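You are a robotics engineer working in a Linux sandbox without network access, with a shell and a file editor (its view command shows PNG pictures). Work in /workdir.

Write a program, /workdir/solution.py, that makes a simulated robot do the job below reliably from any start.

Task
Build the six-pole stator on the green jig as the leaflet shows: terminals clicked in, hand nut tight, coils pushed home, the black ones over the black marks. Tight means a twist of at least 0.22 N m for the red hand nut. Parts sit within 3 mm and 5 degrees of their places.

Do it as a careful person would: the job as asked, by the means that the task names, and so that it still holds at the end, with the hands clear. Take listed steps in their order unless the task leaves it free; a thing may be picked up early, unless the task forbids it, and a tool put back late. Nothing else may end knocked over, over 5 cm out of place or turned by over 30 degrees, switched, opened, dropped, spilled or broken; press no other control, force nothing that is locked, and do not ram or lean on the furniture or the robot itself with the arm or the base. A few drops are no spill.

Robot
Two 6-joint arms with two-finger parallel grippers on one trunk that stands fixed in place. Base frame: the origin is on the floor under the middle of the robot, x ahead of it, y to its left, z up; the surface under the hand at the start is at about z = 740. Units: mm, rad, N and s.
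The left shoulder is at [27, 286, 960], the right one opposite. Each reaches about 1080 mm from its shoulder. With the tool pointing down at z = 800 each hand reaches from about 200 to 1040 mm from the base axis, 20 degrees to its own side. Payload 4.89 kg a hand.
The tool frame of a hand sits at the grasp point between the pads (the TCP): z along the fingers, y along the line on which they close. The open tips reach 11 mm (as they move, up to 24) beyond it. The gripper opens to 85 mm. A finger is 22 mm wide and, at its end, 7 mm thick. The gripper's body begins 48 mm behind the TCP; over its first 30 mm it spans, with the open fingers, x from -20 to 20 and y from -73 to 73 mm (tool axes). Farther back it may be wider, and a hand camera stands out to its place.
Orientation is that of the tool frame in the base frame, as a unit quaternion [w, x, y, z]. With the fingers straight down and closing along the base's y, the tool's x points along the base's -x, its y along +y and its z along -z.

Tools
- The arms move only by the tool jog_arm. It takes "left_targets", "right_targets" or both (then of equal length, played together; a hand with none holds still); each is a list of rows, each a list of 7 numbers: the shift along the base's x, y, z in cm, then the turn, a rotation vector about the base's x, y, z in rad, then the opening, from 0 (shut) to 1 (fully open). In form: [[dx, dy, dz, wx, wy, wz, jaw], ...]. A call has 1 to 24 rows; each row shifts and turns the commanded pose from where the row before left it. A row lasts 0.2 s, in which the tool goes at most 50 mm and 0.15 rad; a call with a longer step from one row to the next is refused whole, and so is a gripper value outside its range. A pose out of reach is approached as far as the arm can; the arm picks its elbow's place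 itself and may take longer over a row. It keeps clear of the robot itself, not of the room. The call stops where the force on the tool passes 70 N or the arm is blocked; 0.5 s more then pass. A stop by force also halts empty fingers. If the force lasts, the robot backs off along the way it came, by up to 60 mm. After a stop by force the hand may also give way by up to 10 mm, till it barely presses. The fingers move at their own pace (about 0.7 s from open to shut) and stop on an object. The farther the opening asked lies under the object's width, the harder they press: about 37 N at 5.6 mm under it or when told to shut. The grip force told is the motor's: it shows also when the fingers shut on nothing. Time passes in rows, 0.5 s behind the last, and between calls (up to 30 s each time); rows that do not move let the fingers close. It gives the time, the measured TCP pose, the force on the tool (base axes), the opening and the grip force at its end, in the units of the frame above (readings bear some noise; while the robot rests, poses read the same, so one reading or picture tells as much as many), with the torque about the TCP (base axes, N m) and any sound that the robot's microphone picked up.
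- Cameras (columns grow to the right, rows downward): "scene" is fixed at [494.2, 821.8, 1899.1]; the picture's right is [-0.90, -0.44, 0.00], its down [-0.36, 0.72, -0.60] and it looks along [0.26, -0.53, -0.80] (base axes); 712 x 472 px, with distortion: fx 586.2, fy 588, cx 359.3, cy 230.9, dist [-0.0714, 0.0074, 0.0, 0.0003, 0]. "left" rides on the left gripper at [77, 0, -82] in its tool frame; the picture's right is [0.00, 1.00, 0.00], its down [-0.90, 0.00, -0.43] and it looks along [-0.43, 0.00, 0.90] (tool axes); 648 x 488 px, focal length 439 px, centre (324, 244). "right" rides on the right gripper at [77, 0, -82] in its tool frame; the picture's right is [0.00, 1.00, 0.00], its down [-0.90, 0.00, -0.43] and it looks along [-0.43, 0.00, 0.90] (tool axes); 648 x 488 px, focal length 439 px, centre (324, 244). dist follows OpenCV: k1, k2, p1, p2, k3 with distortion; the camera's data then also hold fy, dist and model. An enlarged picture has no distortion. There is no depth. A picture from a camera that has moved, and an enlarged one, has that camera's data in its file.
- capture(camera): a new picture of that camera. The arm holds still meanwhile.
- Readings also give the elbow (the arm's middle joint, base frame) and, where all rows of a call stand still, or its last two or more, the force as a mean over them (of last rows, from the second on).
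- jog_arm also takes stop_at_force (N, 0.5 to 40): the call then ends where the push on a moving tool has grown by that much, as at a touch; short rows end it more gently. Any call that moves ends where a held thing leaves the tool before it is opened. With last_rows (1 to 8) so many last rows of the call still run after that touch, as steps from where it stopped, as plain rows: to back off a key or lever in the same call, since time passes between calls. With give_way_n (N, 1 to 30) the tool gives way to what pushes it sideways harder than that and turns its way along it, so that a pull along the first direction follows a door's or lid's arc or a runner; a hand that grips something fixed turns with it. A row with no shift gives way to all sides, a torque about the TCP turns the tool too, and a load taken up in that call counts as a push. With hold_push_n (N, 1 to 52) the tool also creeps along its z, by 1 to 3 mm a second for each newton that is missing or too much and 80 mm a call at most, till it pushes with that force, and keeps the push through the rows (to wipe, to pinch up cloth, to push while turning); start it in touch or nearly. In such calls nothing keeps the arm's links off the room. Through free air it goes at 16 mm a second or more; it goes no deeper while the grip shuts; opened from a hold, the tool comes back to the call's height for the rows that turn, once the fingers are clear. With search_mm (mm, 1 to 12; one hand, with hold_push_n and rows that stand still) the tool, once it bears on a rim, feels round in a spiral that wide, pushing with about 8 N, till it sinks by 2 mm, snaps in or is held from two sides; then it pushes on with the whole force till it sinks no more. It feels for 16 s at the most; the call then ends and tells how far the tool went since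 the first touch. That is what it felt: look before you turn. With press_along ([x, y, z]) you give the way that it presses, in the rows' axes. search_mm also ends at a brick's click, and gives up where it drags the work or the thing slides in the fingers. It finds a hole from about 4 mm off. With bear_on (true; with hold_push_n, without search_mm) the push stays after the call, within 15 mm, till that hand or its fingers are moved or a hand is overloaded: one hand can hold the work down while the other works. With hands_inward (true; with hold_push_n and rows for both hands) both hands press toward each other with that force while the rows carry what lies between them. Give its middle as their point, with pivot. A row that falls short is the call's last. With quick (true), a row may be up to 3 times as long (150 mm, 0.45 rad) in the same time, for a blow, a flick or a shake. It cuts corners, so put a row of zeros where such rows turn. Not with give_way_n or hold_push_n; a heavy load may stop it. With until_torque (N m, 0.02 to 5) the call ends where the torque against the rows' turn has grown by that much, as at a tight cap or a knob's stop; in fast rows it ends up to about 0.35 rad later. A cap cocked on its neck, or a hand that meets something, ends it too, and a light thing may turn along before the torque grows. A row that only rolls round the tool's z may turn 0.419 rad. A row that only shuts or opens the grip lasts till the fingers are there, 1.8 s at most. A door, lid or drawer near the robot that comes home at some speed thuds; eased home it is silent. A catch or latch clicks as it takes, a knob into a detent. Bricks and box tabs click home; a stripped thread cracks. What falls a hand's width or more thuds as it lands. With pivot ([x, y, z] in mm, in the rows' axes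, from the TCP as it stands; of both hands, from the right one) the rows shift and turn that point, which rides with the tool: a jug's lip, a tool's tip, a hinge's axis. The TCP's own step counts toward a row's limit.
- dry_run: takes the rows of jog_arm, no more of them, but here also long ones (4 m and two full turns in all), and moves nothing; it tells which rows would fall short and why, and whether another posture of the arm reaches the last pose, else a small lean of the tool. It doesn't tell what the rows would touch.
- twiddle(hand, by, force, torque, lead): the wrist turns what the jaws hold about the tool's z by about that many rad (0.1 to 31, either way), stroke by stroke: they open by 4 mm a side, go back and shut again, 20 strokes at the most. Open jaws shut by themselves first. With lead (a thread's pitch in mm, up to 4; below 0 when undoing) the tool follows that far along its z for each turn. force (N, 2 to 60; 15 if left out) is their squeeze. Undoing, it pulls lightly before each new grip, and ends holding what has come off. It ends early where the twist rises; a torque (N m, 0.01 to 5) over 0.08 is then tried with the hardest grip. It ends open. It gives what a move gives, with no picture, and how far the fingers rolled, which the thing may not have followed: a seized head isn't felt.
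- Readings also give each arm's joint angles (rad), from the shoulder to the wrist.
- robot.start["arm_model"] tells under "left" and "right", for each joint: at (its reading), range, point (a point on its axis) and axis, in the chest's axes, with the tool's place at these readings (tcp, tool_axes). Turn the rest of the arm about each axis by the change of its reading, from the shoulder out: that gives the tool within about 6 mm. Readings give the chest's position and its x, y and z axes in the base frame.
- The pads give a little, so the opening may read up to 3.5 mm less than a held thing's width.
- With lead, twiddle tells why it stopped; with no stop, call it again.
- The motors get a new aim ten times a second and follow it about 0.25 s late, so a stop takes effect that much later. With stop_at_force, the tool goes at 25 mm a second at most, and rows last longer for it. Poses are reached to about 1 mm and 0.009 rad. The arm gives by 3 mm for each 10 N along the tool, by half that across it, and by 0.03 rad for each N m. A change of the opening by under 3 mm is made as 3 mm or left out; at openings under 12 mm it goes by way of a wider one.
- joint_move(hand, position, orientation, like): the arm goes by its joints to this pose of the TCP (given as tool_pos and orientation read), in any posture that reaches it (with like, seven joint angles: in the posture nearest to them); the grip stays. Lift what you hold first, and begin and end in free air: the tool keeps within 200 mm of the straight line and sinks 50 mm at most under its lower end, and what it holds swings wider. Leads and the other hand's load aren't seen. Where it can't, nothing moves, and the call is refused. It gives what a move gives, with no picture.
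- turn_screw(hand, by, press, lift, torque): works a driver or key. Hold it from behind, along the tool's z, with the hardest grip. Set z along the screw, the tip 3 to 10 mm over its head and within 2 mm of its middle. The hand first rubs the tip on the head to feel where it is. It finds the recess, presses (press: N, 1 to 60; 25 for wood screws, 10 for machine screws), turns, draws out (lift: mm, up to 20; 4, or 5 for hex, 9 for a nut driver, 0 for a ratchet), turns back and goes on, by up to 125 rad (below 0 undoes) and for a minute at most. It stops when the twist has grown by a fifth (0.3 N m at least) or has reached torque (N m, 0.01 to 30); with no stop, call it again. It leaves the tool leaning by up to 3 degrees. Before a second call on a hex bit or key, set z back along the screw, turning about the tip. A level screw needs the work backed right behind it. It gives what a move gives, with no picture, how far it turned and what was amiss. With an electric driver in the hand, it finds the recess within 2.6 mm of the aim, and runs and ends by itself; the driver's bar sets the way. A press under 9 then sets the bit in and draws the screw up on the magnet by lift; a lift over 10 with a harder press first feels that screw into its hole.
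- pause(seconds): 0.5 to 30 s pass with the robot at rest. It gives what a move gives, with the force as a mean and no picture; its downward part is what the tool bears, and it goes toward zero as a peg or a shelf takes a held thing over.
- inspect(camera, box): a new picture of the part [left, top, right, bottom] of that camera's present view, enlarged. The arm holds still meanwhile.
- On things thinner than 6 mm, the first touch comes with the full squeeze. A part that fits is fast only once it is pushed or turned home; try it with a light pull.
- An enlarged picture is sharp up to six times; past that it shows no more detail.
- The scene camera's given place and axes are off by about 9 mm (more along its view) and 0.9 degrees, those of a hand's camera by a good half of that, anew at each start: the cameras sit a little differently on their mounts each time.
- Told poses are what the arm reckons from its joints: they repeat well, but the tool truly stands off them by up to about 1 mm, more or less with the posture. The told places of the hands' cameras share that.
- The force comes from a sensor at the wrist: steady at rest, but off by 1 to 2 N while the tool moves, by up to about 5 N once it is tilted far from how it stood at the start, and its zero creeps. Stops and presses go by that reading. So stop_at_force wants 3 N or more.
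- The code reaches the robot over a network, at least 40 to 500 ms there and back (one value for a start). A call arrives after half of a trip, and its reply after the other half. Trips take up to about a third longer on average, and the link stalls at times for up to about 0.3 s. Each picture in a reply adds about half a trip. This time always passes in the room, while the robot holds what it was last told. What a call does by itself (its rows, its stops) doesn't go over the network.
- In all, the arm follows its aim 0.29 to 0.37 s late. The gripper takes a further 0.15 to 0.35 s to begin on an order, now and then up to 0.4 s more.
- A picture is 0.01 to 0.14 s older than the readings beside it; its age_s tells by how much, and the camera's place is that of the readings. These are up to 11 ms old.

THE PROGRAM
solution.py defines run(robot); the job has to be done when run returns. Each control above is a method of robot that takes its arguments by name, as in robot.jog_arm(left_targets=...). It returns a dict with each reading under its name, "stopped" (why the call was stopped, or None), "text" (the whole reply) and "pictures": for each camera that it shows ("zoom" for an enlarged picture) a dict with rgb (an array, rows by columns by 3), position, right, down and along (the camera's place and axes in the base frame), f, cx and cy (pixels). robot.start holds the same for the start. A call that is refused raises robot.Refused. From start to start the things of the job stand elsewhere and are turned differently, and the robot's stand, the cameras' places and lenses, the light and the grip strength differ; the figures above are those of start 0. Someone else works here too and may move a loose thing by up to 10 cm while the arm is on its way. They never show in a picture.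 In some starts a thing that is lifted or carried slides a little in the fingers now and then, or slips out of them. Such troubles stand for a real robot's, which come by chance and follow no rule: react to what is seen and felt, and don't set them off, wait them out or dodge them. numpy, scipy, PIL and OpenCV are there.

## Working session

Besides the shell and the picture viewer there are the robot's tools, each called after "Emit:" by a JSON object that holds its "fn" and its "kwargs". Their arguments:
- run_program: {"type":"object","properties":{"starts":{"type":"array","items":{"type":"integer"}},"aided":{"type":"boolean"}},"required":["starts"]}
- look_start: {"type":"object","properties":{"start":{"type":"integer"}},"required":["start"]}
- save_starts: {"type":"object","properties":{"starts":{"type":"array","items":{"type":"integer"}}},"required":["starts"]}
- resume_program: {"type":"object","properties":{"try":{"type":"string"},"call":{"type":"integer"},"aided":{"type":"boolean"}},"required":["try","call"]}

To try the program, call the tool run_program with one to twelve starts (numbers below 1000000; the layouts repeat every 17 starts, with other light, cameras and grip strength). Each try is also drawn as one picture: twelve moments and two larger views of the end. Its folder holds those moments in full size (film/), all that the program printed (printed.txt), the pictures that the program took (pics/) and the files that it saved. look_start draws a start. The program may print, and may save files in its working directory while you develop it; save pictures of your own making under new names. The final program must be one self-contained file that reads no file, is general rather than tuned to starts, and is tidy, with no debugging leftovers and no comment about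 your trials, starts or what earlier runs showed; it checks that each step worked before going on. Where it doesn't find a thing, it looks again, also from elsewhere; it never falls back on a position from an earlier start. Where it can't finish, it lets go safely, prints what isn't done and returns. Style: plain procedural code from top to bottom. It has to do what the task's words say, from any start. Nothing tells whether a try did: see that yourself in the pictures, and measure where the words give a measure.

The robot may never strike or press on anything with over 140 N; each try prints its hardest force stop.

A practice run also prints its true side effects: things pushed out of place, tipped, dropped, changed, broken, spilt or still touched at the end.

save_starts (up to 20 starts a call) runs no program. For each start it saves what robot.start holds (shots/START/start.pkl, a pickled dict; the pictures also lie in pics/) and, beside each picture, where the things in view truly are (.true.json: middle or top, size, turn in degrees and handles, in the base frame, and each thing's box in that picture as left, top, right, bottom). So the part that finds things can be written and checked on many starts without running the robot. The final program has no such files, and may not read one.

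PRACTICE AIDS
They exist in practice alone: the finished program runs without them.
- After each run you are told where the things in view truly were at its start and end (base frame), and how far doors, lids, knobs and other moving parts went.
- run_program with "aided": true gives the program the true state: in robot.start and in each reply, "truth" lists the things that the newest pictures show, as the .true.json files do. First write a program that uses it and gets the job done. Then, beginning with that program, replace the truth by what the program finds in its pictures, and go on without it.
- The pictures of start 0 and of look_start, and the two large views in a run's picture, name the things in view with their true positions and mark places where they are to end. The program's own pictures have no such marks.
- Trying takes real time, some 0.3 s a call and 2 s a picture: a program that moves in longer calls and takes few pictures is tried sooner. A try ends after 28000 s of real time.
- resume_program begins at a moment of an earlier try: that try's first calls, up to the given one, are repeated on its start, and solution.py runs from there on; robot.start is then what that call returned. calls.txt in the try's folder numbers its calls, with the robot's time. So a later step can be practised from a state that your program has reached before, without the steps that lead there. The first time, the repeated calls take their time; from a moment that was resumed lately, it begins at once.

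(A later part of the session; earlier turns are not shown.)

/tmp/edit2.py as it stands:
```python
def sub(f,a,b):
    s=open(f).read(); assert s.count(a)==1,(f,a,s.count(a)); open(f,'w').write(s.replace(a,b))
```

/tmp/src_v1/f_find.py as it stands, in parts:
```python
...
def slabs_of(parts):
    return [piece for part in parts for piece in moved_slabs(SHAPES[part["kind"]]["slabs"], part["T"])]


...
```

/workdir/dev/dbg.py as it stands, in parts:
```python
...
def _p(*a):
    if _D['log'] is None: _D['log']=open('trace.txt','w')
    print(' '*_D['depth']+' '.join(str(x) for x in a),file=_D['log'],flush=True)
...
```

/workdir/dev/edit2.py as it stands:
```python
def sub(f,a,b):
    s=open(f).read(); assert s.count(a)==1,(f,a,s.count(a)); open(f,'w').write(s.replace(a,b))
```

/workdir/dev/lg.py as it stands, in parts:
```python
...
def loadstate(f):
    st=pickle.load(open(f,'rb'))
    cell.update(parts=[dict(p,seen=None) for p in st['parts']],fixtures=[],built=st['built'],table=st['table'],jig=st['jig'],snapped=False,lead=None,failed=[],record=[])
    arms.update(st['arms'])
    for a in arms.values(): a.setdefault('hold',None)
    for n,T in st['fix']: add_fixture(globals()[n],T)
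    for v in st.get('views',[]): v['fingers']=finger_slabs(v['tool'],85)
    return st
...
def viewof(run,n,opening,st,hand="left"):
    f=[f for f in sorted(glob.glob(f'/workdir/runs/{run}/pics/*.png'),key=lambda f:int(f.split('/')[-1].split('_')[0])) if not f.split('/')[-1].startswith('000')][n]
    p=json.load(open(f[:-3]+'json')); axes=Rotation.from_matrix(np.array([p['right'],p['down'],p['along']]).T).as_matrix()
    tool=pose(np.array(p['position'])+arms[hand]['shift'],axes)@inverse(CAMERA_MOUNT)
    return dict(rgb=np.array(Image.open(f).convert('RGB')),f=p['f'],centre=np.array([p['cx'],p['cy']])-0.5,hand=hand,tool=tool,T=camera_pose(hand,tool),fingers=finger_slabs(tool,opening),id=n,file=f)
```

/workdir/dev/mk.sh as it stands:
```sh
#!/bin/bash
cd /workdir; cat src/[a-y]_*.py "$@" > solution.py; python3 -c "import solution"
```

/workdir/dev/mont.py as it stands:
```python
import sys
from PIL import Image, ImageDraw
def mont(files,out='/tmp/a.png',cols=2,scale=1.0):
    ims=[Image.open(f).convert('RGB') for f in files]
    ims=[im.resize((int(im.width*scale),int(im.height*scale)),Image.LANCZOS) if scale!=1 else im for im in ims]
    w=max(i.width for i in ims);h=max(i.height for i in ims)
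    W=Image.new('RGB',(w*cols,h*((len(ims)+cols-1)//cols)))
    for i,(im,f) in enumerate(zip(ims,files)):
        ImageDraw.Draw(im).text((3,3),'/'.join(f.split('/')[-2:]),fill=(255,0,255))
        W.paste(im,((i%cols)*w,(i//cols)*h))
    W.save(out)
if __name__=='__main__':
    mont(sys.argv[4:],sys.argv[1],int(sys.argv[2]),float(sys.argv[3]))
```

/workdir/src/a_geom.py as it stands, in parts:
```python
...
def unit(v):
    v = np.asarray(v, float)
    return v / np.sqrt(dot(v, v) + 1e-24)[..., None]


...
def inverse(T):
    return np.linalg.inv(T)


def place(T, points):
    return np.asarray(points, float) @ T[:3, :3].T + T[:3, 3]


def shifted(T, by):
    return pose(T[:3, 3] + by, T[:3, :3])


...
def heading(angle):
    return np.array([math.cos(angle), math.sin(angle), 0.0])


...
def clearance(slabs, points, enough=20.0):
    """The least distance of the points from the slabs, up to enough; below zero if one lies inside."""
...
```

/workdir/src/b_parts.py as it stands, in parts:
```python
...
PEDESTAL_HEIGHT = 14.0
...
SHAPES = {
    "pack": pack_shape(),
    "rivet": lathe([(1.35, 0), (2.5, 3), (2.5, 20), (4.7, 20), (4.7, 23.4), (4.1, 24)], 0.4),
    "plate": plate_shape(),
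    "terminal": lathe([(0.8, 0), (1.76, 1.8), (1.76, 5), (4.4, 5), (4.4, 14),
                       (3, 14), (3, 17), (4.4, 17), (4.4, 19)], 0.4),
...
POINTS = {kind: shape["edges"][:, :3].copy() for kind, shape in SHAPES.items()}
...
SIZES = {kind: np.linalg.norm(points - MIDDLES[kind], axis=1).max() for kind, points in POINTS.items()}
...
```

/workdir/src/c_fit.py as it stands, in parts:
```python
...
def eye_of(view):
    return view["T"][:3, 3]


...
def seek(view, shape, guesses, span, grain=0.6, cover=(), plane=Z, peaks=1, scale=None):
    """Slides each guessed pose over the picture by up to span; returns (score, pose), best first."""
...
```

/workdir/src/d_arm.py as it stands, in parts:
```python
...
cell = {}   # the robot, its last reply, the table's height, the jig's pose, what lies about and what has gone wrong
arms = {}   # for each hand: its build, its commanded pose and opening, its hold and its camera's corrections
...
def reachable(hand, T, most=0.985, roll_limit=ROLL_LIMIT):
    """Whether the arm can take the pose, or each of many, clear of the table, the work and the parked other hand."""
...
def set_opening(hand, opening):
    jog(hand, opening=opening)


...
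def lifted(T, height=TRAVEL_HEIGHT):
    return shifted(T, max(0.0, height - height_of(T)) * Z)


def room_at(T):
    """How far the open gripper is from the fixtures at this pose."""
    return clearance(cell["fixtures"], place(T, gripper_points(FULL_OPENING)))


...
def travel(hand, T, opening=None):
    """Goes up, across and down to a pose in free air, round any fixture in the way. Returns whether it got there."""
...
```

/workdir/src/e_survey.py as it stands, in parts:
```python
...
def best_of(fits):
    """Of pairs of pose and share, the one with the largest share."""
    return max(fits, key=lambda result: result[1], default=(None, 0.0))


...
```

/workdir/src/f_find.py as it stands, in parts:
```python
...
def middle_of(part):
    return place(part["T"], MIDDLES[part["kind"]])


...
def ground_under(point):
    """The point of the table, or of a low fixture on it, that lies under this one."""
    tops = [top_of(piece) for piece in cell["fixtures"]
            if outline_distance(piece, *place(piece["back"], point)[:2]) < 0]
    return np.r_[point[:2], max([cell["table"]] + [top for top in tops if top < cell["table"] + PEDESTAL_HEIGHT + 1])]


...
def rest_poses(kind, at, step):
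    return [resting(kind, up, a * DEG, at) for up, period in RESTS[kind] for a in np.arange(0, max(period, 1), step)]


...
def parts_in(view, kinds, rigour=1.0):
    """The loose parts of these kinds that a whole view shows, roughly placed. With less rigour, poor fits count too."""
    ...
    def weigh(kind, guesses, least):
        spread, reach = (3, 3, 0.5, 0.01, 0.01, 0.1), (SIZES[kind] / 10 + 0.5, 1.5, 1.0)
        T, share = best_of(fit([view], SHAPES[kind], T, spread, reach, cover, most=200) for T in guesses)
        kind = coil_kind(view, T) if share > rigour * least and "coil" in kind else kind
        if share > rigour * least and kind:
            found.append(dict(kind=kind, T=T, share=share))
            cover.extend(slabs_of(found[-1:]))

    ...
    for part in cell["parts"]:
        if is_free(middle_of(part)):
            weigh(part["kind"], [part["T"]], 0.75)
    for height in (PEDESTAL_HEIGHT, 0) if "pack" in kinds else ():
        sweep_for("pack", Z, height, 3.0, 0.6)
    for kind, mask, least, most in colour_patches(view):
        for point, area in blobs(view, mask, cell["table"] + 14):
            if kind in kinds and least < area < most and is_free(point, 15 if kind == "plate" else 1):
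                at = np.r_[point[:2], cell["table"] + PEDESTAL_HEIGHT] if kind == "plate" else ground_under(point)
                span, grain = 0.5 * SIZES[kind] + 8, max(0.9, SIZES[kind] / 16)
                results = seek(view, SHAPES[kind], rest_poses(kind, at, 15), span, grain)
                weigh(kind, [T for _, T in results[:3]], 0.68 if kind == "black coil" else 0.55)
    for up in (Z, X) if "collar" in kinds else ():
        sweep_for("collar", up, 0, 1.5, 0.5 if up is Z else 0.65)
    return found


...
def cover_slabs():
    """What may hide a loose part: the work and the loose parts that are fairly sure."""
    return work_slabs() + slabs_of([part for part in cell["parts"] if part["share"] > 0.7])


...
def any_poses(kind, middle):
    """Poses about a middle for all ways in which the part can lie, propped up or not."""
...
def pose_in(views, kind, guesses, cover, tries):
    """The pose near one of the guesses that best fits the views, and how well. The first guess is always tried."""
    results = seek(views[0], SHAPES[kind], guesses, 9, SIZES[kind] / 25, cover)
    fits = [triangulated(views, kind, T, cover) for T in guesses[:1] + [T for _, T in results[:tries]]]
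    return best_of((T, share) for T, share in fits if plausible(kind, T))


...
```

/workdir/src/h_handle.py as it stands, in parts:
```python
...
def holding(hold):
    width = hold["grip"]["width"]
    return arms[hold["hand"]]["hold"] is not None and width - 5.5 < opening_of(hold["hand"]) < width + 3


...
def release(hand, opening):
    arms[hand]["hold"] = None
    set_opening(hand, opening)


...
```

```bash
cd /workdir && sed -n 330,560p src/f_find.py; grep -n "def sweep" -A32 src/c_fit.py;  grep -n "def seek" -A32 src/c_fit.py
```

```text
        return None
    notice(look(first[0]), SHAPES)
    near = [old for old in cell["parts"] if old["kind"] == kind and math.dist(middle_of(old), point) < 30]
    part = min(near, key=lambda old: math.dist(middle_of(old), point), default=part)
    forget(part)
    point = middle_of(part)
    views = [look(first[0], point, SIZES[kind] + 10)]
    if go_to_view(part, first):
        views.append(look(first[0], point, SIZES[kind] + 10))
    floor = np.r_[point[:2], place(part["T"], POINTS[kind])[:, 2].min()]
    guesses += [part["T"]] + rest_poses(kind, floor, 4 if kind == "pack" else 10)
    T, share = pose_in(views, kind, guesses, cover_slabs(), 4)
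    if share < 0.72:
        T, share = best_of([(T, share), pose_in(views, kind, any_poses(kind, point), cover_slabs(), 14)])
    if share < 0.55:
        return None
    T, rise = settled(kind, keyed(views, kind, T))
    part = dict(kind="coil" in kind and coil_kind(views[0], T) or kind, T=T, rise=rise, share=1.0)
    forget(*[old for old in cell["parts"] if old["share"] < 0.8 and overlap(old, part)])
    cell["parts"].append(part)
    return part if part["kind"] == kind else None


# ----------------------------------------------------------------------------
# Finding a part that has fallen on or by the work, by comparing three views
# with those that were taken from the same places after the last step.
# ----------------------------------------------------------------------------

def views_of_work():
    """A view, or None, from each of three sides."""
    poses = [viewing_pose("left", cell["jig"][:3, 3], 280, roll) for roll in (-2.1, 0.0, 2.1)]
    return [look("left") if T is not None and travel("left", T, FULL_OPENING) else None for T in poses]


def change_map(view, earlier):
    """For each pixel, from -1 to 1, how surely it has changed since the earlier view; shadows count little."""
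    size = view["rgb"].shape[1::-1]
    here = np.float32(rectangle(0.2, 0.8, 0.2, 0.8) * size)
    there = np.float32(project(earlier, [point_at(view, pixel, cell["table"] + 25) for pixel in here])[0])
    warp = cv2.getPerspectiveTransform(there, here)
    old = cv2.warpPerspective(smooth_image(earlier), warp, size, borderMode=cv2.BORDER_REPLICATE)
    old, new = np.log(old + 10), np.log(smooth_image(view) + 10)
    old += np.median(new[::5, ::5] - old[::5, ::5], axis=(0, 1))
    change = new - np.clip(new, cv2.erode(old, None), cv2.dilate(old, None))
    light = change.mean(2)
    return np.clip(np.ptp(change, axis=2) / 0.07 + np.maximum(light / 0.12, -light / 0.25) - 1, -1, 1)


def cells_of(chart, points):
    """Flat indices of the chart's cells that the points fall into, and their depths."""
    pixels, depth = project(chart, points)
    rows, columns = chart["change"].shape
    row, column = np.clip(pixels[..., 1], 0, rows - 1).astype(int), np.clip(pixels[..., 0], 0, columns - 1).astype(int)
    return row * columns + column, depth


def shown_cells(chart, points):
    """The cell that shows each point; the blank first one for those that are hidden."""
    cells, depth = cells_of(chart, points)
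    return cells * ((depth < chart["depth"][cells] + 0.5) & (points[..., 2] > cell["table"] - 1))


def change_chart(view, earlier, kind, grain):
    """The change map in cells of this grain, with a blank rim, and how far off the work is in each cell.

    A part hardly shows against a built one of its own kind, so no change there tells nothing.
    """
    scale = seek_scale(view, cell["jig"][:3, 3], grain)
    change = np.pad(cv2.resize(change_map(view, earlier), None, fx=scale, fy=scale, interpolation=cv2.INTER_AREA), 1)
    chart = dict(T=view["T"], f=view["f"] * scale, centre=(view["centre"] + 0.5) * scale + 1, change=change)
    rays = (np.argwhere(np.ones(change.shape))[:, ::-1] + 0.5 - chart["centre"]) / chart["f"]
    far_points = place(view["T"], 300 * np.c_[rays, np.ones(len(rays))])
    chart["depth"] = np.where(hidden(view["fingers"], far_points, eye_of(view), 1.5), 0.0, 1e4)
    np.minimum.at(chart["depth"], *cells_of(chart, body_points(work_slabs(), 0.7 * grain)))
    for part in cell["built"]:
        if part["kind"] == kind:
            cells = shown_cells(chart, body_points(slabs_of([part]), 0.7 * grain))
            change.flat[cells] = np.maximum(change.flat[cells], 0)
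    return chart


def changed_places(charts, size):
    """Up to three places about the jig where the charts agree that something of this size has come or gone."""
    steps = np.arange(-150, 150, 3.0)
    points = np.stack(np.meshgrid(steps, steps, np.arange(2, 100, 3.0)), -1) + beside_jig(0, 0)
    votes = np.array([chart["change"].flat[shown_cells(chart, points)] for chart in charts])
    weight = gaussian_filter(np.maximum(votes.sum(0), 0) ** 3 * (votes.min(0) > -0.5), size / 6, mode="constant")
    places = []
    while len(places) < 3 and weight.max() > 0.02:
        places.append(points.reshape(-1, 3)[weight.argmax()])
        weight[np.linalg.norm((points - places[-1]) * (1, 1, 0.5), axis=-1) < 1.2 * size + 10] = 0
    return places


def outline_scores(charts, kind, turns, middles):
    """For each turn and middle, how much more changed than unchanged area the part covers in the charts."""
    points = (BODIES[kind] - MIDDLES[kind]) @ turns.transpose(0, 2, 1) + middles[:, None]
    total = 0
    for chart in charts:
        cells = np.sort(shown_cells(chart, points), axis=1)
        total = total + (chart["change"].flat[cells] * (np.diff(cells, prepend=0) > 0)).sum(1)
    return total


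def poses_by_outline(charts, kind, middle):
    """Poses near a middle at which the part best covers what has changed, as (score, pose), best first."""
    chance, size, batches = np.random.default_rng(0), SIZES[kind], round(0.4 * SIZES[kind])
    turns = np.resize([T[:3, :3] for T in any_poses(kind, middle)], (batches, 500, 3, 3))
    middles = middle + chance.normal(size=(batches, 500, 3)) * (1 + size / 8) * (1, 1, 2)
    scores = np.concatenate([outline_scores(charts, kind, *batch) for batch in zip(turns, middles)])
    results = []
    for k in np.argsort(-scores)[:24]:
        R, point = turns.reshape(-1, 3, 3)[k], middles.reshape(-1, 3)[k]
        for spread in np.geomspace(1, 0.12, 10):
            steps = chance.normal(size=(24, 6)) * np.linspace(0, spread, 24)[:, None]
            near = Rotation.from_rotvec(steps[:, :3] * 4 / size).as_matrix() @ R, point + steps[:, 3:] * (2 + size / 8)
            score = outline_scores(charts, kind, *near)
            R, point = near[0][score.argmax()], near[1][score.argmax()]
        results.append((score.max(), pose(point - R @ MIDDLES[kind], R)))
    return sorted(results, key=lambda result: -result[0])


def poses_by_edges(views, kind, middle):
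    """The poses about a middle, ranked by how well their edges show in all of the views."""
    totals = {T[:3, :3].tobytes(): [0.0, T] for T in any_poses(kind, middle)}
    for view in views:
        for score, T in seek(view, SHAPES[kind], [T for _, T in totals.values()], 3 + SIZES[kind] / 10,
                             max(0.8, SIZES[kind] / 18), work_slabs()):
            totals[T[:3, :3].tobytes()][0] += score
    return [T for _, T in sorted(totals.values(), key=lambda result: -result[0])]


def stray_at(views, charts, kind, middle):
    """The pose near a changed place that best fits both outline and edges, and how well."""
    def refined(guesses):
        for T in guesses:
            T, share = fit(views, SHAPES[kind], T, (3, 3, 3, 0.15, 0.15, 0.15), (3.5, 2.5, 1.8, 1.2, 0.8, 0.6),
                           work_slabs(), most=300)
            score = outline_scores(charts, kind, T[None, :3, :3], place(T, MIDDLES[kind])[None])[0]
            yield T, share * np.clip(score / max(outlines[0][0], 40), 0, 1) * (1 if plausible(kind, T) else 0.5)

    outlines = poses_by_outline(charts, kind, middle)
    by_edges = poses_by_edges(views, kind, place(outlines[0][1], MIDDLES[kind]))
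    best = best_of(refined([T for _, T in outlines[:6]] + by_edges[:10]))
    return best_of([best, *refined([shifted(best[0], rise * Z) for rise in (-6, -3, 0, 3, 6)])])


def strays_in(pairs, kind):
    """Likely poses, best first, of a part that shows in the views and not in the earlier ones paired with them."""
    charts = [change_chart(view, earlier, kind, 1.3 * SPACINGS[kind]) for view, earlier in pairs]
    views = [view for view, _ in pairs]
    fits = [stray_at(views, charts, kind, middle) for middle in changed_places(charts, SIZES[kind])]
    return [T for T, worth in sorted(fits, key=lambda result: -result[1]) if worth > 0.2]


def stray_on_work(kind):
    """Looks for a part that lies, in whatever way, on or by the work. Returns it, or None."""
    pairs = [(view, earlier) for view, earlier in zip(views_of_work(), cell["record"]) if view and earlier]
    for T in strays_in(pairs, kind) if pairs else ():
        part = examine(dict(kind=kind, T=T))
        if part:
            return part
    return None


# ----------------------------------------------------------------------------
# Searching for a part that was moved, dropped or overlooked.
# ----------------------------------------------------------------------------

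def vantage_points(lead):
    """Point, distance, lean and swing of the views to take in search of a part: about a lead, or all over the table."""
    if lead is not None:
        lead = np.r_[lead[:2], cell["table"]]
        return ([(lead, 330, 0.0, 0.0), (lead, 280, 0.5, 0.7), (lead, 280, 0.5, -0.7)]
                + [(lead + 140 * way, 330, 0.0, 0.0) for way in headings(45, 90)])
    return ([(beside_jig(x, y), 390, 0.0, 0.0) for x, y in OVERVIEW]
            + [(beside_jig(x * side, y), 300, 0.3, 0.5 * side) for y, side in zip(range(470, -600, -170), [1, -1] * 4)
               for x in (-260, -90, 80, 250)])


def hunches(view, kind):
    """What may be a part of this kind that leans on something, and so fits no resting pose well."""
    found = [part for part in parts_in(view, [kind], 0.45) if part["kind"] == kind]
    found = [part for part in found if not any(overlap(old, part) for old in cell["parts"] if old["share"] > 0.7)]
    return sorted(found, key=lambda part: -part["share"])[:2]


def search(kind, lead=None):
    """Looks until it has found a further part of this kind. Returns it, or None."""
    known = [middle_of(part) for part in cell["parts"] if part["kind"] == kind]
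    by_jig = lead is not None and math.dist(lead[:2], cell["jig"][:2, 3]) < 130
    doubtful = []
    for count, vantage in enumerate(vantage_points(lead)):
        part = stray_on_work(kind) if count == (0 if by_jig else 3) else None
        if part:
            return part
        view = view_from_above(*vantage)
        if view:
            notice(view, SHAPES)
            doubtful += hunches(view, kind)
        candidates = sorted((part for part in cell["parts"] if part["kind"] == kind), key=lambda part: -part["share"])
        if count % 4 == 2:
            candidates, doubtful = candidates + sorted(doubtful, key=lambda part: -part["share"])[:3], []
        for part in candidates:
            if all(math.dist(middle_of(part), old) > 12 for old in known):
                known.append(middle_of(part))
                part = examine(part)
                if part:
                    return part
    return None


def find_part(kind):
    """The next part of this kind, looked at closely; one that has gone astray comes first. None if there is none."""
    lead, cell["lead"] = cell["lead"], None
    part = None if lead is None else search(kind, lead) or search(kind)
    for _ in range(8):
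        known = [part for part in cell["parts"] if part["kind"] == kind]
        if part or not known:
            break
        part = examine(max(known, key=lambda part: part["share"]))
    return part or search(kind)
167:def sweep(view, shape, guesses, grain, peaks):
168-    """Like seek, but over the whole view, which it redraws as seen from far above the shape's top."""
169-    top = place(guesses[0], shape["edges"][:, :3])[:, 2].max()
170-    middle = point_at(view, view["centre"], top)
171-    span = min(450.0, 0.9 * np.linalg.norm(middle - eye_of(view)))
172-    steps = np.arange(-span, span, grain)
173-    points = middle + np.dstack([*np.meshgrid(steps, -steps), np.zeros((len(steps), len(steps)))])
174-    pixels, depth = project(view, points)
175-    blurred = cv2.GaussianBlur(view["rgb"], (0, 0), 0.4 * grain * view["f"] / np.median(depth))
176-    redrawn = cv2.remap(blurred, pixels.astype(np.float32), None, cv2.INTER_LINEAR, borderMode=cv2.BORDER_REPLICATE)
177-    above = dict(rgb=redrawn, f=1e4 / grain, centre=np.full(2, span / grain),
178-                 T=pose(middle + 1e4 * Z, turn(math.pi * X)), fingers=[])
179-    return seek(above, shape, [shifted(T, np.r_[middle[:2], 0]) for T in guesses], span, grain, peaks=peaks)
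135:def seek_scale(view, point, grain):
136-    """How much the picture may be shrunk for a pixel to span this grain at the point."""
137-    return min(1.0, round(project(view, point)[1] / view["f"] / grain, 2))
138-
139-
140:def seek(view, shape, guesses, span, grain=0.6, cover=(), plane=Z, peaks=1, scale=None):
141-    """Slides each guessed pose over the picture by up to span; returns (score, pose), best first."""
142-    scale = scale or seek_scale(view, guesses[0][:3, 3], grain)
143-    room = math.ceil(span * view["f"] / project(view, guesses[0][:3, 3])[1] * scale)
144-    padded = [cv2.copyMakeBorder(m, *[room + 1] * 4, cv2.BORDER_CONSTANT, value=0) for m in edge_maps(view, scale)]
145-    results = []
146-    for T in guesses:
147-        points, tangents = visible_edges(view, shape, T, (), 240)
148-        shown = ~hidden(cover, place(T, points), eye_of(view), 0.7)
149-        if shown.sum() < 12:
150-            continue
151-        pixels, normals, _ = edge_normals(view, T, points[shown], tangents[shown])
152-        cells = np.round((pixels + 0.5) * scale + 0.5).astype(int)
153-        kinds = np.round(np.arctan2(normals[:, 1], normals[:, 0]) * 8 / math.pi).astype(int) % 8
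154-        total = np.zeros((2 * room + 1, 2 * room + 1), np.float32)
155-        for (u, v), k in zip(cells, kinds):
156-            total += padded[k][v:v + 2 * room + 1, u:u + 2 * room + 1]
157-        for _ in range(peaks):
158-            v, u = np.unravel_index(total.argmax(), total.shape)
159-            pixel = project(view, T[:3, 3])[0] + np.array([u - room, v - room]) / scale
160-            ray = view["T"][:3, :3] @ np.r_[(pixel - view["centre"]) / view["f"], 1.0]
161-            at = eye_of(view) + ray * ((T[:3, 3] - eye_of(view)) @ plane) / (ray @ plane)
162-            results.append((total[v, u] / (len(cells) + 0.4 * np.sum(~shown) + 10), pose(at, T[:3, :3])))
163-            cv2.circle(total, (int(u), int(v)), 12, 0, -1)
164-    return sorted(results, key=lambda result: -result[0])
165-
166-
167-def sweep(view, shape, guesses, grain, peaks):
168-    """Like seek, but over the whole view, which it redraws as seen from far above the shape's top."""
169-    top = place(guesses[0], shape["edges"][:, :3])[:, 2].max()
170-    middle = point_at(view, view["centre"], top)
171-    span = min(450.0, 0.9 * np.linalg.norm(middle - eye_of(view)))
172-    steps = np.arange(-span, span, grain)
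```

```bash
cd /workdir && cat dev/dbg.py | head -120; grep -n "^ *#2[2-4][0-9] " runs/036_start44/calls.txt | head -5; sed -n 228,250p runs/036_start44/calls.txt | cut -c1-150; ls runs/036_start44/pics | sed -n 90,112p | tr '\n' ' '
```

```text
# ---- development logging (not part of the final program) ----
import pickle as _pk, time as _tm, sys as _sys, os as _os
from PIL import Image as _Im
np.set_printoptions(precision=2,suppress=True,linewidth=200)
_D=dict(depth=0,n=0,calls=0,log=None,last=None)
def _p(*a):
    if _D['log'] is None: _D['log']=open('trace.txt','w')
    print(' '*_D['depth']+' '.join(str(x) for x in a),file=_D['log'],flush=True)
def _ps(T):
    J=cell['jig'] if cell.get('jig') is not None else np.eye(4)
    return f"{T[:3,3].round(2)} r{(turn_of(T[:3,:3])/DEG).round(1)}"
def _s(x):
    if isinstance(x,np.ndarray) and x.shape==(4,4): return _ps(x)
    if isinstance(x,np.ndarray) and x.size>6: return 'arr'
    if isinstance(x,dict) and 'grip' in x:
        T=x['T']@x['grip']['G']; G=x['grip']['G']
        return f"<{x.get('hand')} w{x['grip']['width']} o{x.get('opening')} c{x.get('cost',0):.1f} tilt{math.degrees(math.acos(min(1,-T[2,2]))):.0f} tool{T[:3,3].round()} G{G[:3,3].round(1)}>"
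    if isinstance(x,dict) and 'seat' in x: return f"<step {x['kind']} {x['seat'][:3,3].round()}>"
    if isinstance(x,dict) and 'kind' in x: return f"<{x['kind']} {middle_of(x).round(1)} up{x['T'][2,:3].round(2)} s{x.get('share',0):.2f} rise{x.get('rise',0):.2f}>"
    if isinstance(x,dict) and 'rgb' in x: return f"view{x.get('id')}"
    if isinstance(x,(tuple,list)): return '('+', '.join(_s(y) for y in x[:4])+')'
    if isinstance(x,dict): return '{}'
    if isinstance(x,float): return f'{x:.2f}'
    return str(x)
def _trace(name,args=True):
    f=globals().get(name)
    if f is None: return
    def g(*a,**k):
        _p(f"> {name}",*([_s(x) for x in a] if args else []),f"t={cell['reply'].get('time_s')} call={_D['calls']}"); _D['depth']+=1; t=_tm.process_time()
        try: r=f(*a,**k)
        finally: _D['depth']-=1
        _p(f"< {name}",_s(r),f"cpu{_tm.process_time()-t:.0f}"); return r
    globals()[name]=g
for _n in _os.environ.get('TR','locate_jig survey examine pick_up true_grip set_down hand_over line_up slide_in seated_gap screw_on twist press_home finish search do_step stray_on_work nudge undo_step square_stack').split(): _trace(_n)
for _n in 'best_move best_handover best_shift best_nudge'.split(): _trace(_n,False)
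_look=look
def look(*a,**k):
    v=_look(*a,**k); v['id']=_D['n']; _D['n']+=1; v['call']=_D['calls']; return v
_fit=fit
def fit(views,shape,start,spread,*a,**k):
    T,share=_fit(views,shape,start,spread,*a,**k)
    who=_sys._getframe(1).f_code.co_qualname.split('.')[0]
    if who in('triangulated','pick_up','held_pose','hand_over','seat_in','seated_gap','keyed') or who.startswith('see_'):
        name=[n for n,s in SHAPES.items() if s is shape]; name=name[0] if name else 'jig' if shape is JIG else 'shape'
        if who!='keyed' and not(who=='triangulated' and len(views)==1):
            _p(f"fit[{who}] {name} v{views[-1].get('id')} share {share:.2f} moved {(T-start)[:3,3].round(2)} {(turn_of(T[:3,:3]@start[:3,:3].T)/DEG).round(1)}")
        cover=k.get('cover',a[1] if len(a)>1 else ())
        for v in views:
            best=v.setdefault('marks',{})
            if share>best.get(name,(-1,))[0]:
                best[name]=(share,project(v,place(T,visible_edges(v,shape,T,cover)[0]))[0])
                im=np.ascontiguousarray(v['rgb']).copy()
                for i,(sh,px) in enumerate(best.values()):
                    for u,w in px: cv2.circle(im,(int(u*16),int(w*16)),10,[(255,0,255),(0,255,255),(0,255,0)][i%3],-1,cv2.LINE_AA,4)
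                cv2.putText(im,f"v{v.get('id')} {who} "+' '.join(f'{n} {b[0]:.2f}' for n,b in best.items()),(4,16),0,.55,(255,255,0),2)
                _os.makedirs('ov',exist_ok=True); _Im.fromarray(im).save(f"ov/{v.get('id'):03d}.jpg",quality=85)
    return T,share
_run=run
def run(robot):
    for name in('jog_arm','twiddle','capture','inspect','pause','joint_move'):
        def w(f=getattr(robot,name),name=name,**k):
            try: r=f(**k)
            except robot.Refused as e: _p('! refused',name,str(e)[:200]); raise
            _D['calls']+=1
            if name in('capture','inspect'): return r
            h='left' if 'left_targets' in k or k.get('hand')=='left' else 'right'
            extra=[l for l in r['text'].split('\n') if not l.startswith(('time_s','left_','right_','chest','left joints','right joints'))]
            opts={a:b for a,b in k.items() if 'targets' not in a}
            if opts or extra or r['stopped'] or (name=='jog_arm' and len(k[h+'_targets'])==1):
                _p(f"#{_D['calls']} {name} {h} {opts} pos{r[h+'_tool_pos']} F{r[h+'_contact_force']} M{r[h+'_wrist_torque']} open {r[h+'_opening']} g{r[h+'_gripper_force']} stop={r['stopped']}",' | '.join(extra))
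            return r
        setattr(robot,name,w)
    _do=globals()['do_step']
    def do_step(step):
        _os.makedirs('st',exist_ok=True)
        strip=lambda L:[{k:v for k,v in p.items() if k!='seen'} for p in L]
        _pk.dump(dict(arms=arms,table=cell['table'],jig=cell['jig'],parts=strip(cell['parts']),built=strip(cell['built']),fix=_D.get('fix'),calls=_D['calls']),open(f"st/{len(cell['built']):02d}.pkl",'wb'))
        if not cell['built']:
            for p in cell['parts']: _p('known',_s(p))
        return _do(step)
    globals()['do_step']=do_step
    _add=globals()['add_fixture']
    def add_fixture(shape,T):
        n=[k for k in('JIG','LEAFLET','RACK','PEDESTAL','WALL') if globals()[k] is shape][0]; _D.setdefault('fix',[]).append((n,T)); _p('fixture',n,_ps(T)); _add(shape,T)
    globals()['add_fixture']=add_fixture
    if 'RESUME' in globals():
        st=_pk.loads(RESUME)
        def _set_up(robot):
            cell.update(robot=robot,reply=robot.start,parts=st['parts'],fixtures=[],built=st['built'],table=st['table'],jig=st['jig'],snapped=False,lead=None,failed=[],record=[])
            arms.update(st['arms']); _D['calls']=st['calls']
            for n,T in st['fix']: add_fixture(globals()[n],T)
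            if 'pictures' not in robot.start or 'left' not in robot.start['pictures']: robot.start['pictures']={h:robot.capture(camera=h)['pictures'][h] for h in HANDS}
            cell['reply']=robot.pause(seconds=0.5)
        _steps=steps
        globals().update(set_up=_set_up,locate_jig=lambda:True,survey=lambda:None,steps=lambda:_steps()[:globals().get('UNTIL',99)])
    _run(robot)
_strays_in=strays_in
def strays_in(pairs,kind):
    keep=lambda v:{k:v[k] for k in('rgb','f','centre','hand','tool','T','id')}
    _os.makedirs('stray',exist_ok=True)
    _pk.dump(dict(kind=kind,views=[keep(v) for v,_ in pairs],before=[keep(v) for _,v in pairs],jig=cell['jig'],table=cell['table'],built=cell['built'],parts=cell['parts'],fix=_D.get('fix'),arms=arms),open(f"stray/{pairs[0][0]['id']:03d}.pkl",'wb'))
    r=_strays_in(pairs,kind); _p('strays',pairs[0][0]['id'],[(place(T,MIDDLES[kind])-cell['jig'][:3,3]).round() for T in r]); return r
_plan=plan
def plan(part,step):
    r=_plan(part,step)
    if math.dist(middle_of(part)[:2],cell['jig'][:2,3])<120 or r[0] not in('build','shift'):
        _os.makedirs('pl',exist_ok=True); _p('! plan',_s(part),'rel',(middle_of(part)-cell['jig'][:3,3]).round(),r[0],f"pl/{_D['calls']:04d}.pkl")
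        _pk.dump(dict(part=part,jig=cell['jig'],table=cell['table'],built=cell['built'],parts=[p for p in cell['parts'] if p is not part],fix=_D.get('fix'),arms=arms,failed=cell['failed']),open(f"pl/{_D['calls']:04d}.pkl",'wb'))
    return r
_held_pose=held_pose
def held_pose(view,kind,G):
    r=_held_pose(view,kind,G); _os.makedirs('held',exist_ok=True)
    if r[1]<0.85 or view['id']%4==0:
        _pk.dump(dict(view={k:view[k] for k in('rgb','f','centre','hand','tool','T','id')},kind=kind,G=G,opening=opening_of(view['hand']),jig=cell['jig'],table=cell['table'],built=cell['built']),open(f"held/{view['id']:03d}.pkl",'wb'))
    _p(f"held v{view['id']} {kind} {r[1]:.2f} slid",(inverse(view['tool'])@r[0]@G)[:3,3].round(1),(turn_of((inverse(view['tool'])@r[0]@G)[:3,:3])/DEG).round(1))
    return r
228 624.2 s jog_arm
229 624.6 s inspect
230 631.0 s jog_arm
231 631.4 s inspect
232 636.6 s jog_arm
233 640.8 s jog_arm
234 641.2 s capture
235 646.7 s jog_arm
236 647.1 s capture
237 654.6 s jog_arm
238 655.0 s capture
239 662.9 s jog_arm
240 667.7 s jog_arm
241 668.1 s capture
242 669.8 s inspect
243 673.6 s jog_arm
244 674.0 s inspect
245 681.2 s jog_arm
246 681.6 s capture
247 683.3 s inspect
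248 687.0 s jog_arm
249 687.4 s inspect
250 696.5 s jog_arm
123_zoom.png 128_zoom.json 128_zoom.png 130_left.json 130_left.png 132_left.json 132_left.png 135_left.json 135_left.png 137_left.json 137_left.png 138_zoom.json 138_zoom.png 140_zoom.json 140_zoom.png 143_zoom.json 143_zoom.png 148_zoom.json 148_zoom.png 151_zoom.json 151_zoom.png 155_zoom.json 155_zoom.png 
```

```bash
cd /workdir && P=runs/036_start44/pics; ls $P | grep png | sort -n | sed -n 96,116p | tr '\n' ' '; echo; F=$(ls $P | grep png | sort -n | awk -F_ '$1>=231 && $1<=249' | sed "s#^#$P/#"); python3 dev/mont.py /tmp/m.png 4 0.6 $F; echo $F
```

```text
268_zoom.png 270_zoom.png 272_zoom.png 275_right.png 277_right.png 280_right.png 283_left.png 284_zoom.png 286_zoom.png 288_left.png 289_zoom.png 291_zoom.png 294_left.png 296_left.png 298_left.png 300_left.png 301_zoom.png 303_zoom.png 306_left.png 308_left.png 311_right.png 
runs/036_start44/pics/233_zoom.png runs/036_start44/pics/235_zoom.png runs/036_start44/pics/239_zoom.png runs/036_start44/pics/241_left.png runs/036_start44/pics/244_left.png runs/036_start44/pics/246_left.png runs/036_start44/pics/249_right.png
```

View /tmp/m.png

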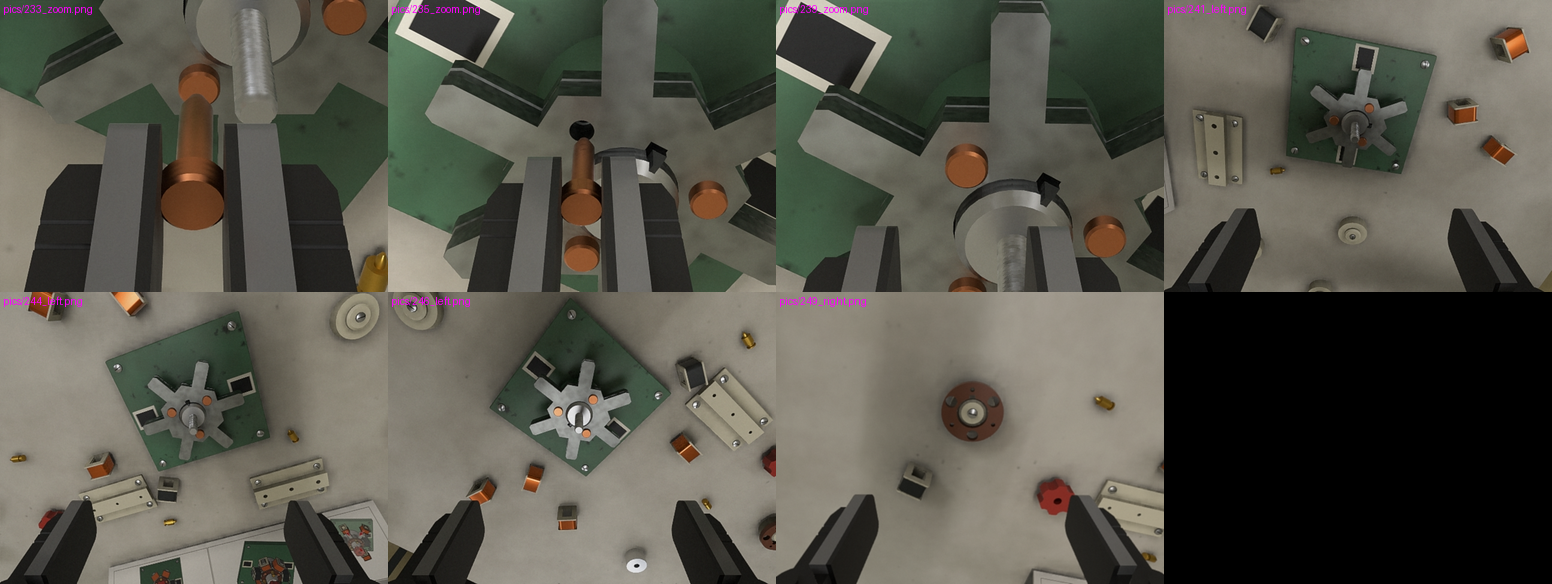

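```bash
cd /workdir && P=runs/036_start44/pics; F=$(ls $P | grep png | grep -v ^000 | sort -n | sed -n 95,106p | sed "s#^#$P/#"); python3 dev/mont.py /tmp/m.png 4 0.6 $F; echo $F
```

```text
runs/036_start44/pics/272_zoom.png runs/036_start44/pics/275_right.png runs/036_start44/pics/277_right.png runs/036_start44/pics/280_right.png runs/036_start44/pics/283_left.png runs/036_start44/pics/284_zoom.png runs/036_start44/pics/286_zoom.png runs/036_start44/pics/288_left.png runs/036_start44/pics/289_zoom.png runs/036_start44/pics/291_zoom.png runs/036_start44/pics/294_left.png runs/036_start44/pics/296_left.png
```

View /tmp/m.png

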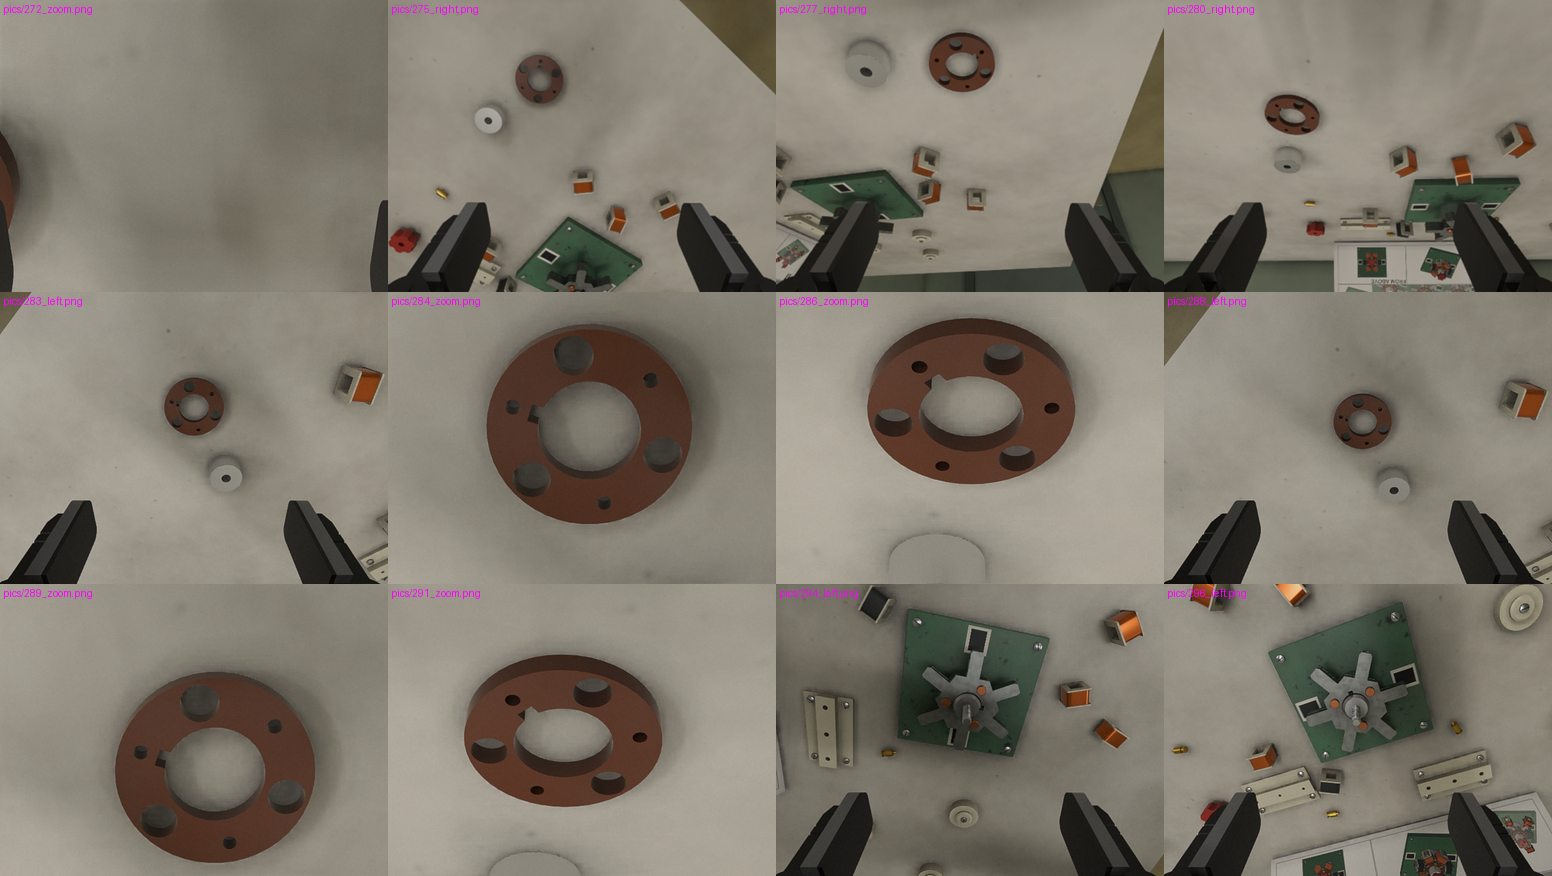

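```bash
cd /workdir && cat dev/drop.py; cat dev/res.sh; python3 - <<'E'
exec(open('/workdir/dev/edit2.py').read())
sub('src/f_find.py','''                at = np.r_[point[:2], cell["table"] + PEDESTAL_HEIGHT] if kind == "plate" else ground_under(point)
                span, grain = 0.5 * SIZES[kind] + 8, max(0.9, SIZES[kind] / 16)
                results = seek(view, SHAPES[kind], rest_poses(kind, at, 15), span, grain)
                weigh(kind, [T for _, T in results[:3]], 0.68 if kind == "black coil" else 0.55)
''','''                levels = [np.r_[point[:2], cell["table"] + height] for height in (PEDESTAL_HEIGHT, 0)]
                span, grain = 0.5 * SIZES[kind] + 8, max(0.9, SIZES[kind] / 16)
                guesses = [T for at in (levels if kind == "plate" else [ground_under(point)])
                           for _, T in seek(view, SHAPES[kind], rest_poses(kind, at, 15), span, grain)[:3]]
                weigh(kind, guesses, 0.68 if kind == "black coil" else 0.55)
''')
E
cat > /tmp/t.py <<'E'
exec(open('/workdir/dev/lg.py').read())
np.set_printoptions(precision=2,suppress=True,linewidth=200)
def V(run,n,st):
    f=[f for f in sorted(glob.glob(f'/workdir/runs/{run}/pics/*.png'),key=lambda f:int(f.split('/')[-1].split('_')[0])) if not f.split('/')[-1].startswith('000')][n]
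    return viewof(run,n,85,st,'right' if 'right' in f else 'left')
for run,ns in(('036_start44',[95,96,97,98,101]),('036_start66',[89,90,91,92,96,97,98,99])):
    st=loadstate(f'/workdir/runs/{run}/st/06.pkl'); cell['parts']=[p for p in cell['parts'] if p['kind']!='plate']
    for n in ns:
        v=V(run,n,st)
        if 'zoom' in v['file']: continue
        print(run,n,v['file'][-14:],[(middle_of(p).round(1),round(p['share'],2)) for p in parts_in(v,['plate'],0.45) if p['kind']=='plate'])
E
python3 /tmp/t.py
```

```text
# dev only: lets go of parts over the jig once, to practise recovery
import random as _rd
_slide=slide_in; _dropped=set()
def slide_in(step,hold):
    n=len(cell['built']); _rd.seed(int(cell['jig'][0,3]*1000)+n)
    if n not in _dropped and _rd.random()<DROP_P:
        _dropped.add(n); hand=hold['hand']; T=lifted(hold["T"]@hold["grip"]["G"])
        T=shifted(T,_rd.uniform(0,55)*heading(_rd.uniform(0,6.3)))
        if travel(hand,T) and holding(hold):
            _p('! dropping',step['kind'],(place(T,(0,0,20))-cell['jig'][:3,3]).round())
            h=arms[hand]['hold']; release(hand,hold['grip']['width']+8); arms[hand]['hold']=h; set_opening(hand,hold['grip']['width']-10)
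            return False
        return False
    return _slide(step,hold)
DROP_P=0.22
#!/bin/bash
# res.sh RUN STEP [UNTIL] [extra.py...]: solution.py that resumes before that step; prints the call number
cd /workdir; python3 - "$@" <<'P'
import sys,pickle,base64
b=open(f'runs/{sys.argv[1]}/st/{int(sys.argv[2]):02d}.pkl','rb').read()
open('/tmp/res.py','w').write(f"\nimport base64\nRESUME=base64.b64decode('{base64.b64encode(b).decode()}')\nUNTIL={sys.argv[3] if len(sys.argv)>3 else 99}\n")
print('call',pickle.loads(b)['calls'])
P
dev/mk.sh dev/dbg.py /tmp/res.py "${@:4}"
036_start44 95 /275_right.png [(array([601.9, -70.6, 743.5]), np.float64(0.83))]
036_start44 96 /277_right.png [(array([602.2, -70.6, 743.4]), np.float64(0.86))]
036_start44 97 /280_right.png [(array([601.9, -70.5, 743.4]), np.float64(0.84))]
036_start44 98 s/283_left.png [(array([601.8, -70.7, 743.6]), np.float64(0.87))]
036_start44 101 s/288_left.png [(array([601.8, -70.4, 743.6]), np.float64(0.9))]
036_start66 90 /254_right.png [(array([ 793.1, -160.8,  743.8]), np.float64(0.87))]
036_start66 91 /257_right.png [(array([ 793.3, -160.6,  743.8]), np.float64(0.89))]
036_start66 92 /259_right.png [(array([ 793.6, -160.6,  743.9]), np.float64(0.89))]
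036_start66 96 s/268_left.png []
036_start66 97 s/270_left.png []
036_start66 98 s/272_left.png []
036_start66 99 /275_right.png [(array([ 793.5, -161.1,  744. ]), np.float64(0.88))]
```

```bash
cd /workdir && python3 - <<'E'
exec(open('/workdir/dev/edit2.py').read())
sub('src/f_find.py','''    if share < 0.72:
        T, share = best_of([(T, share), pose_in(views, kind, any_poses(kind, point), cover_slabs(), 14)])
''','''    for farther in (0, 12, -12) if kind in ("pack", "plate") else (0,):
        if share < 0.72:
            guesses = any_poses(kind, point + farther * unit(point - eye_of(views[0])))
            T, share = best_of([(T, share), pose_in(views, kind, guesses, cover_slabs(), 14)])
''')
E
cat >> /tmp/t.py <<'E'
st=loadstate(f'/workdir/runs/036_start44/st/06.pkl'); cell['parts']=[]
views=[V('036_start44',n,st) for n in (99,100)]; point=np.array([599.1,-70.9,757.4])
for farther in (0,12,-12):
    t=time.time(); T,share=pose_in(views,'plate',any_poses('plate',point + farther * unit(point - eye_of(views[0]))),cover_slabs(),14); print(farther,None if T is None else T[:3,3],share,time.time()-t)
E
python3 /tmp/t.py | tail -3
cat > dev/drop2.py <<'E'

# dev only: lets go of parts somewhere on their way, to practise recovery
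import random as _rd
_pick=pick_up; _dropped=set()
def pick_up(part,hold):
    ok=_pick(part,hold); n=len(cell['built']); _rd.seed(int(cell['jig'][0,3]*1000)+n)
    if ok and n not in _dropped and _rd.random()<{'plate':1,'collar':0.8,'nut':0.8}.get(part['kind'],0.15):
        _dropped.add(n); hand=hold['hand']; A=arms[hand]['aim']
        by=(cell['jig'][:3,3]-A[:3,3])*[1,1,0]; by=by*_rd.uniform(0.1,0.6)+_rd.uniform(0,30)*heading(_rd.uniform(0,6.3))
        T=shifted(A,by+22*Z)
        if room_at(T)<15 or clearance(slabs_of(cell['built'])+cell['fixtures'],place(T@inverse(hold['grip']['G']),POINTS[part['kind']]))<10: T=lifted(T)
        if reachable(hand,T) and travel(hand,T) and holding(hold):
            _p('! dropping',part['kind'],(place(T,(0,0,20))-cell['jig'][:3,3]).round())
            h=arms[hand]['hold']; release(hand,hold['grip']['width']+8); arms[hand]['hold']=h; set_opening(hand,hold['grip']['width']-10)
        return holding(hold)
    return ok
E
dev/mk.sh dev/dbg.py dev/drop2.py
```

```text
0 [598.2  -66.63 754.16] 0.31316725978647686 2.2423245906829834
12 [601.68 -70.55 741.13] 0.8751139471285324 4.652390003204346
-12 [593.92 -64.45 765.06] 0.3010752688172043 2.241285562515259
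```

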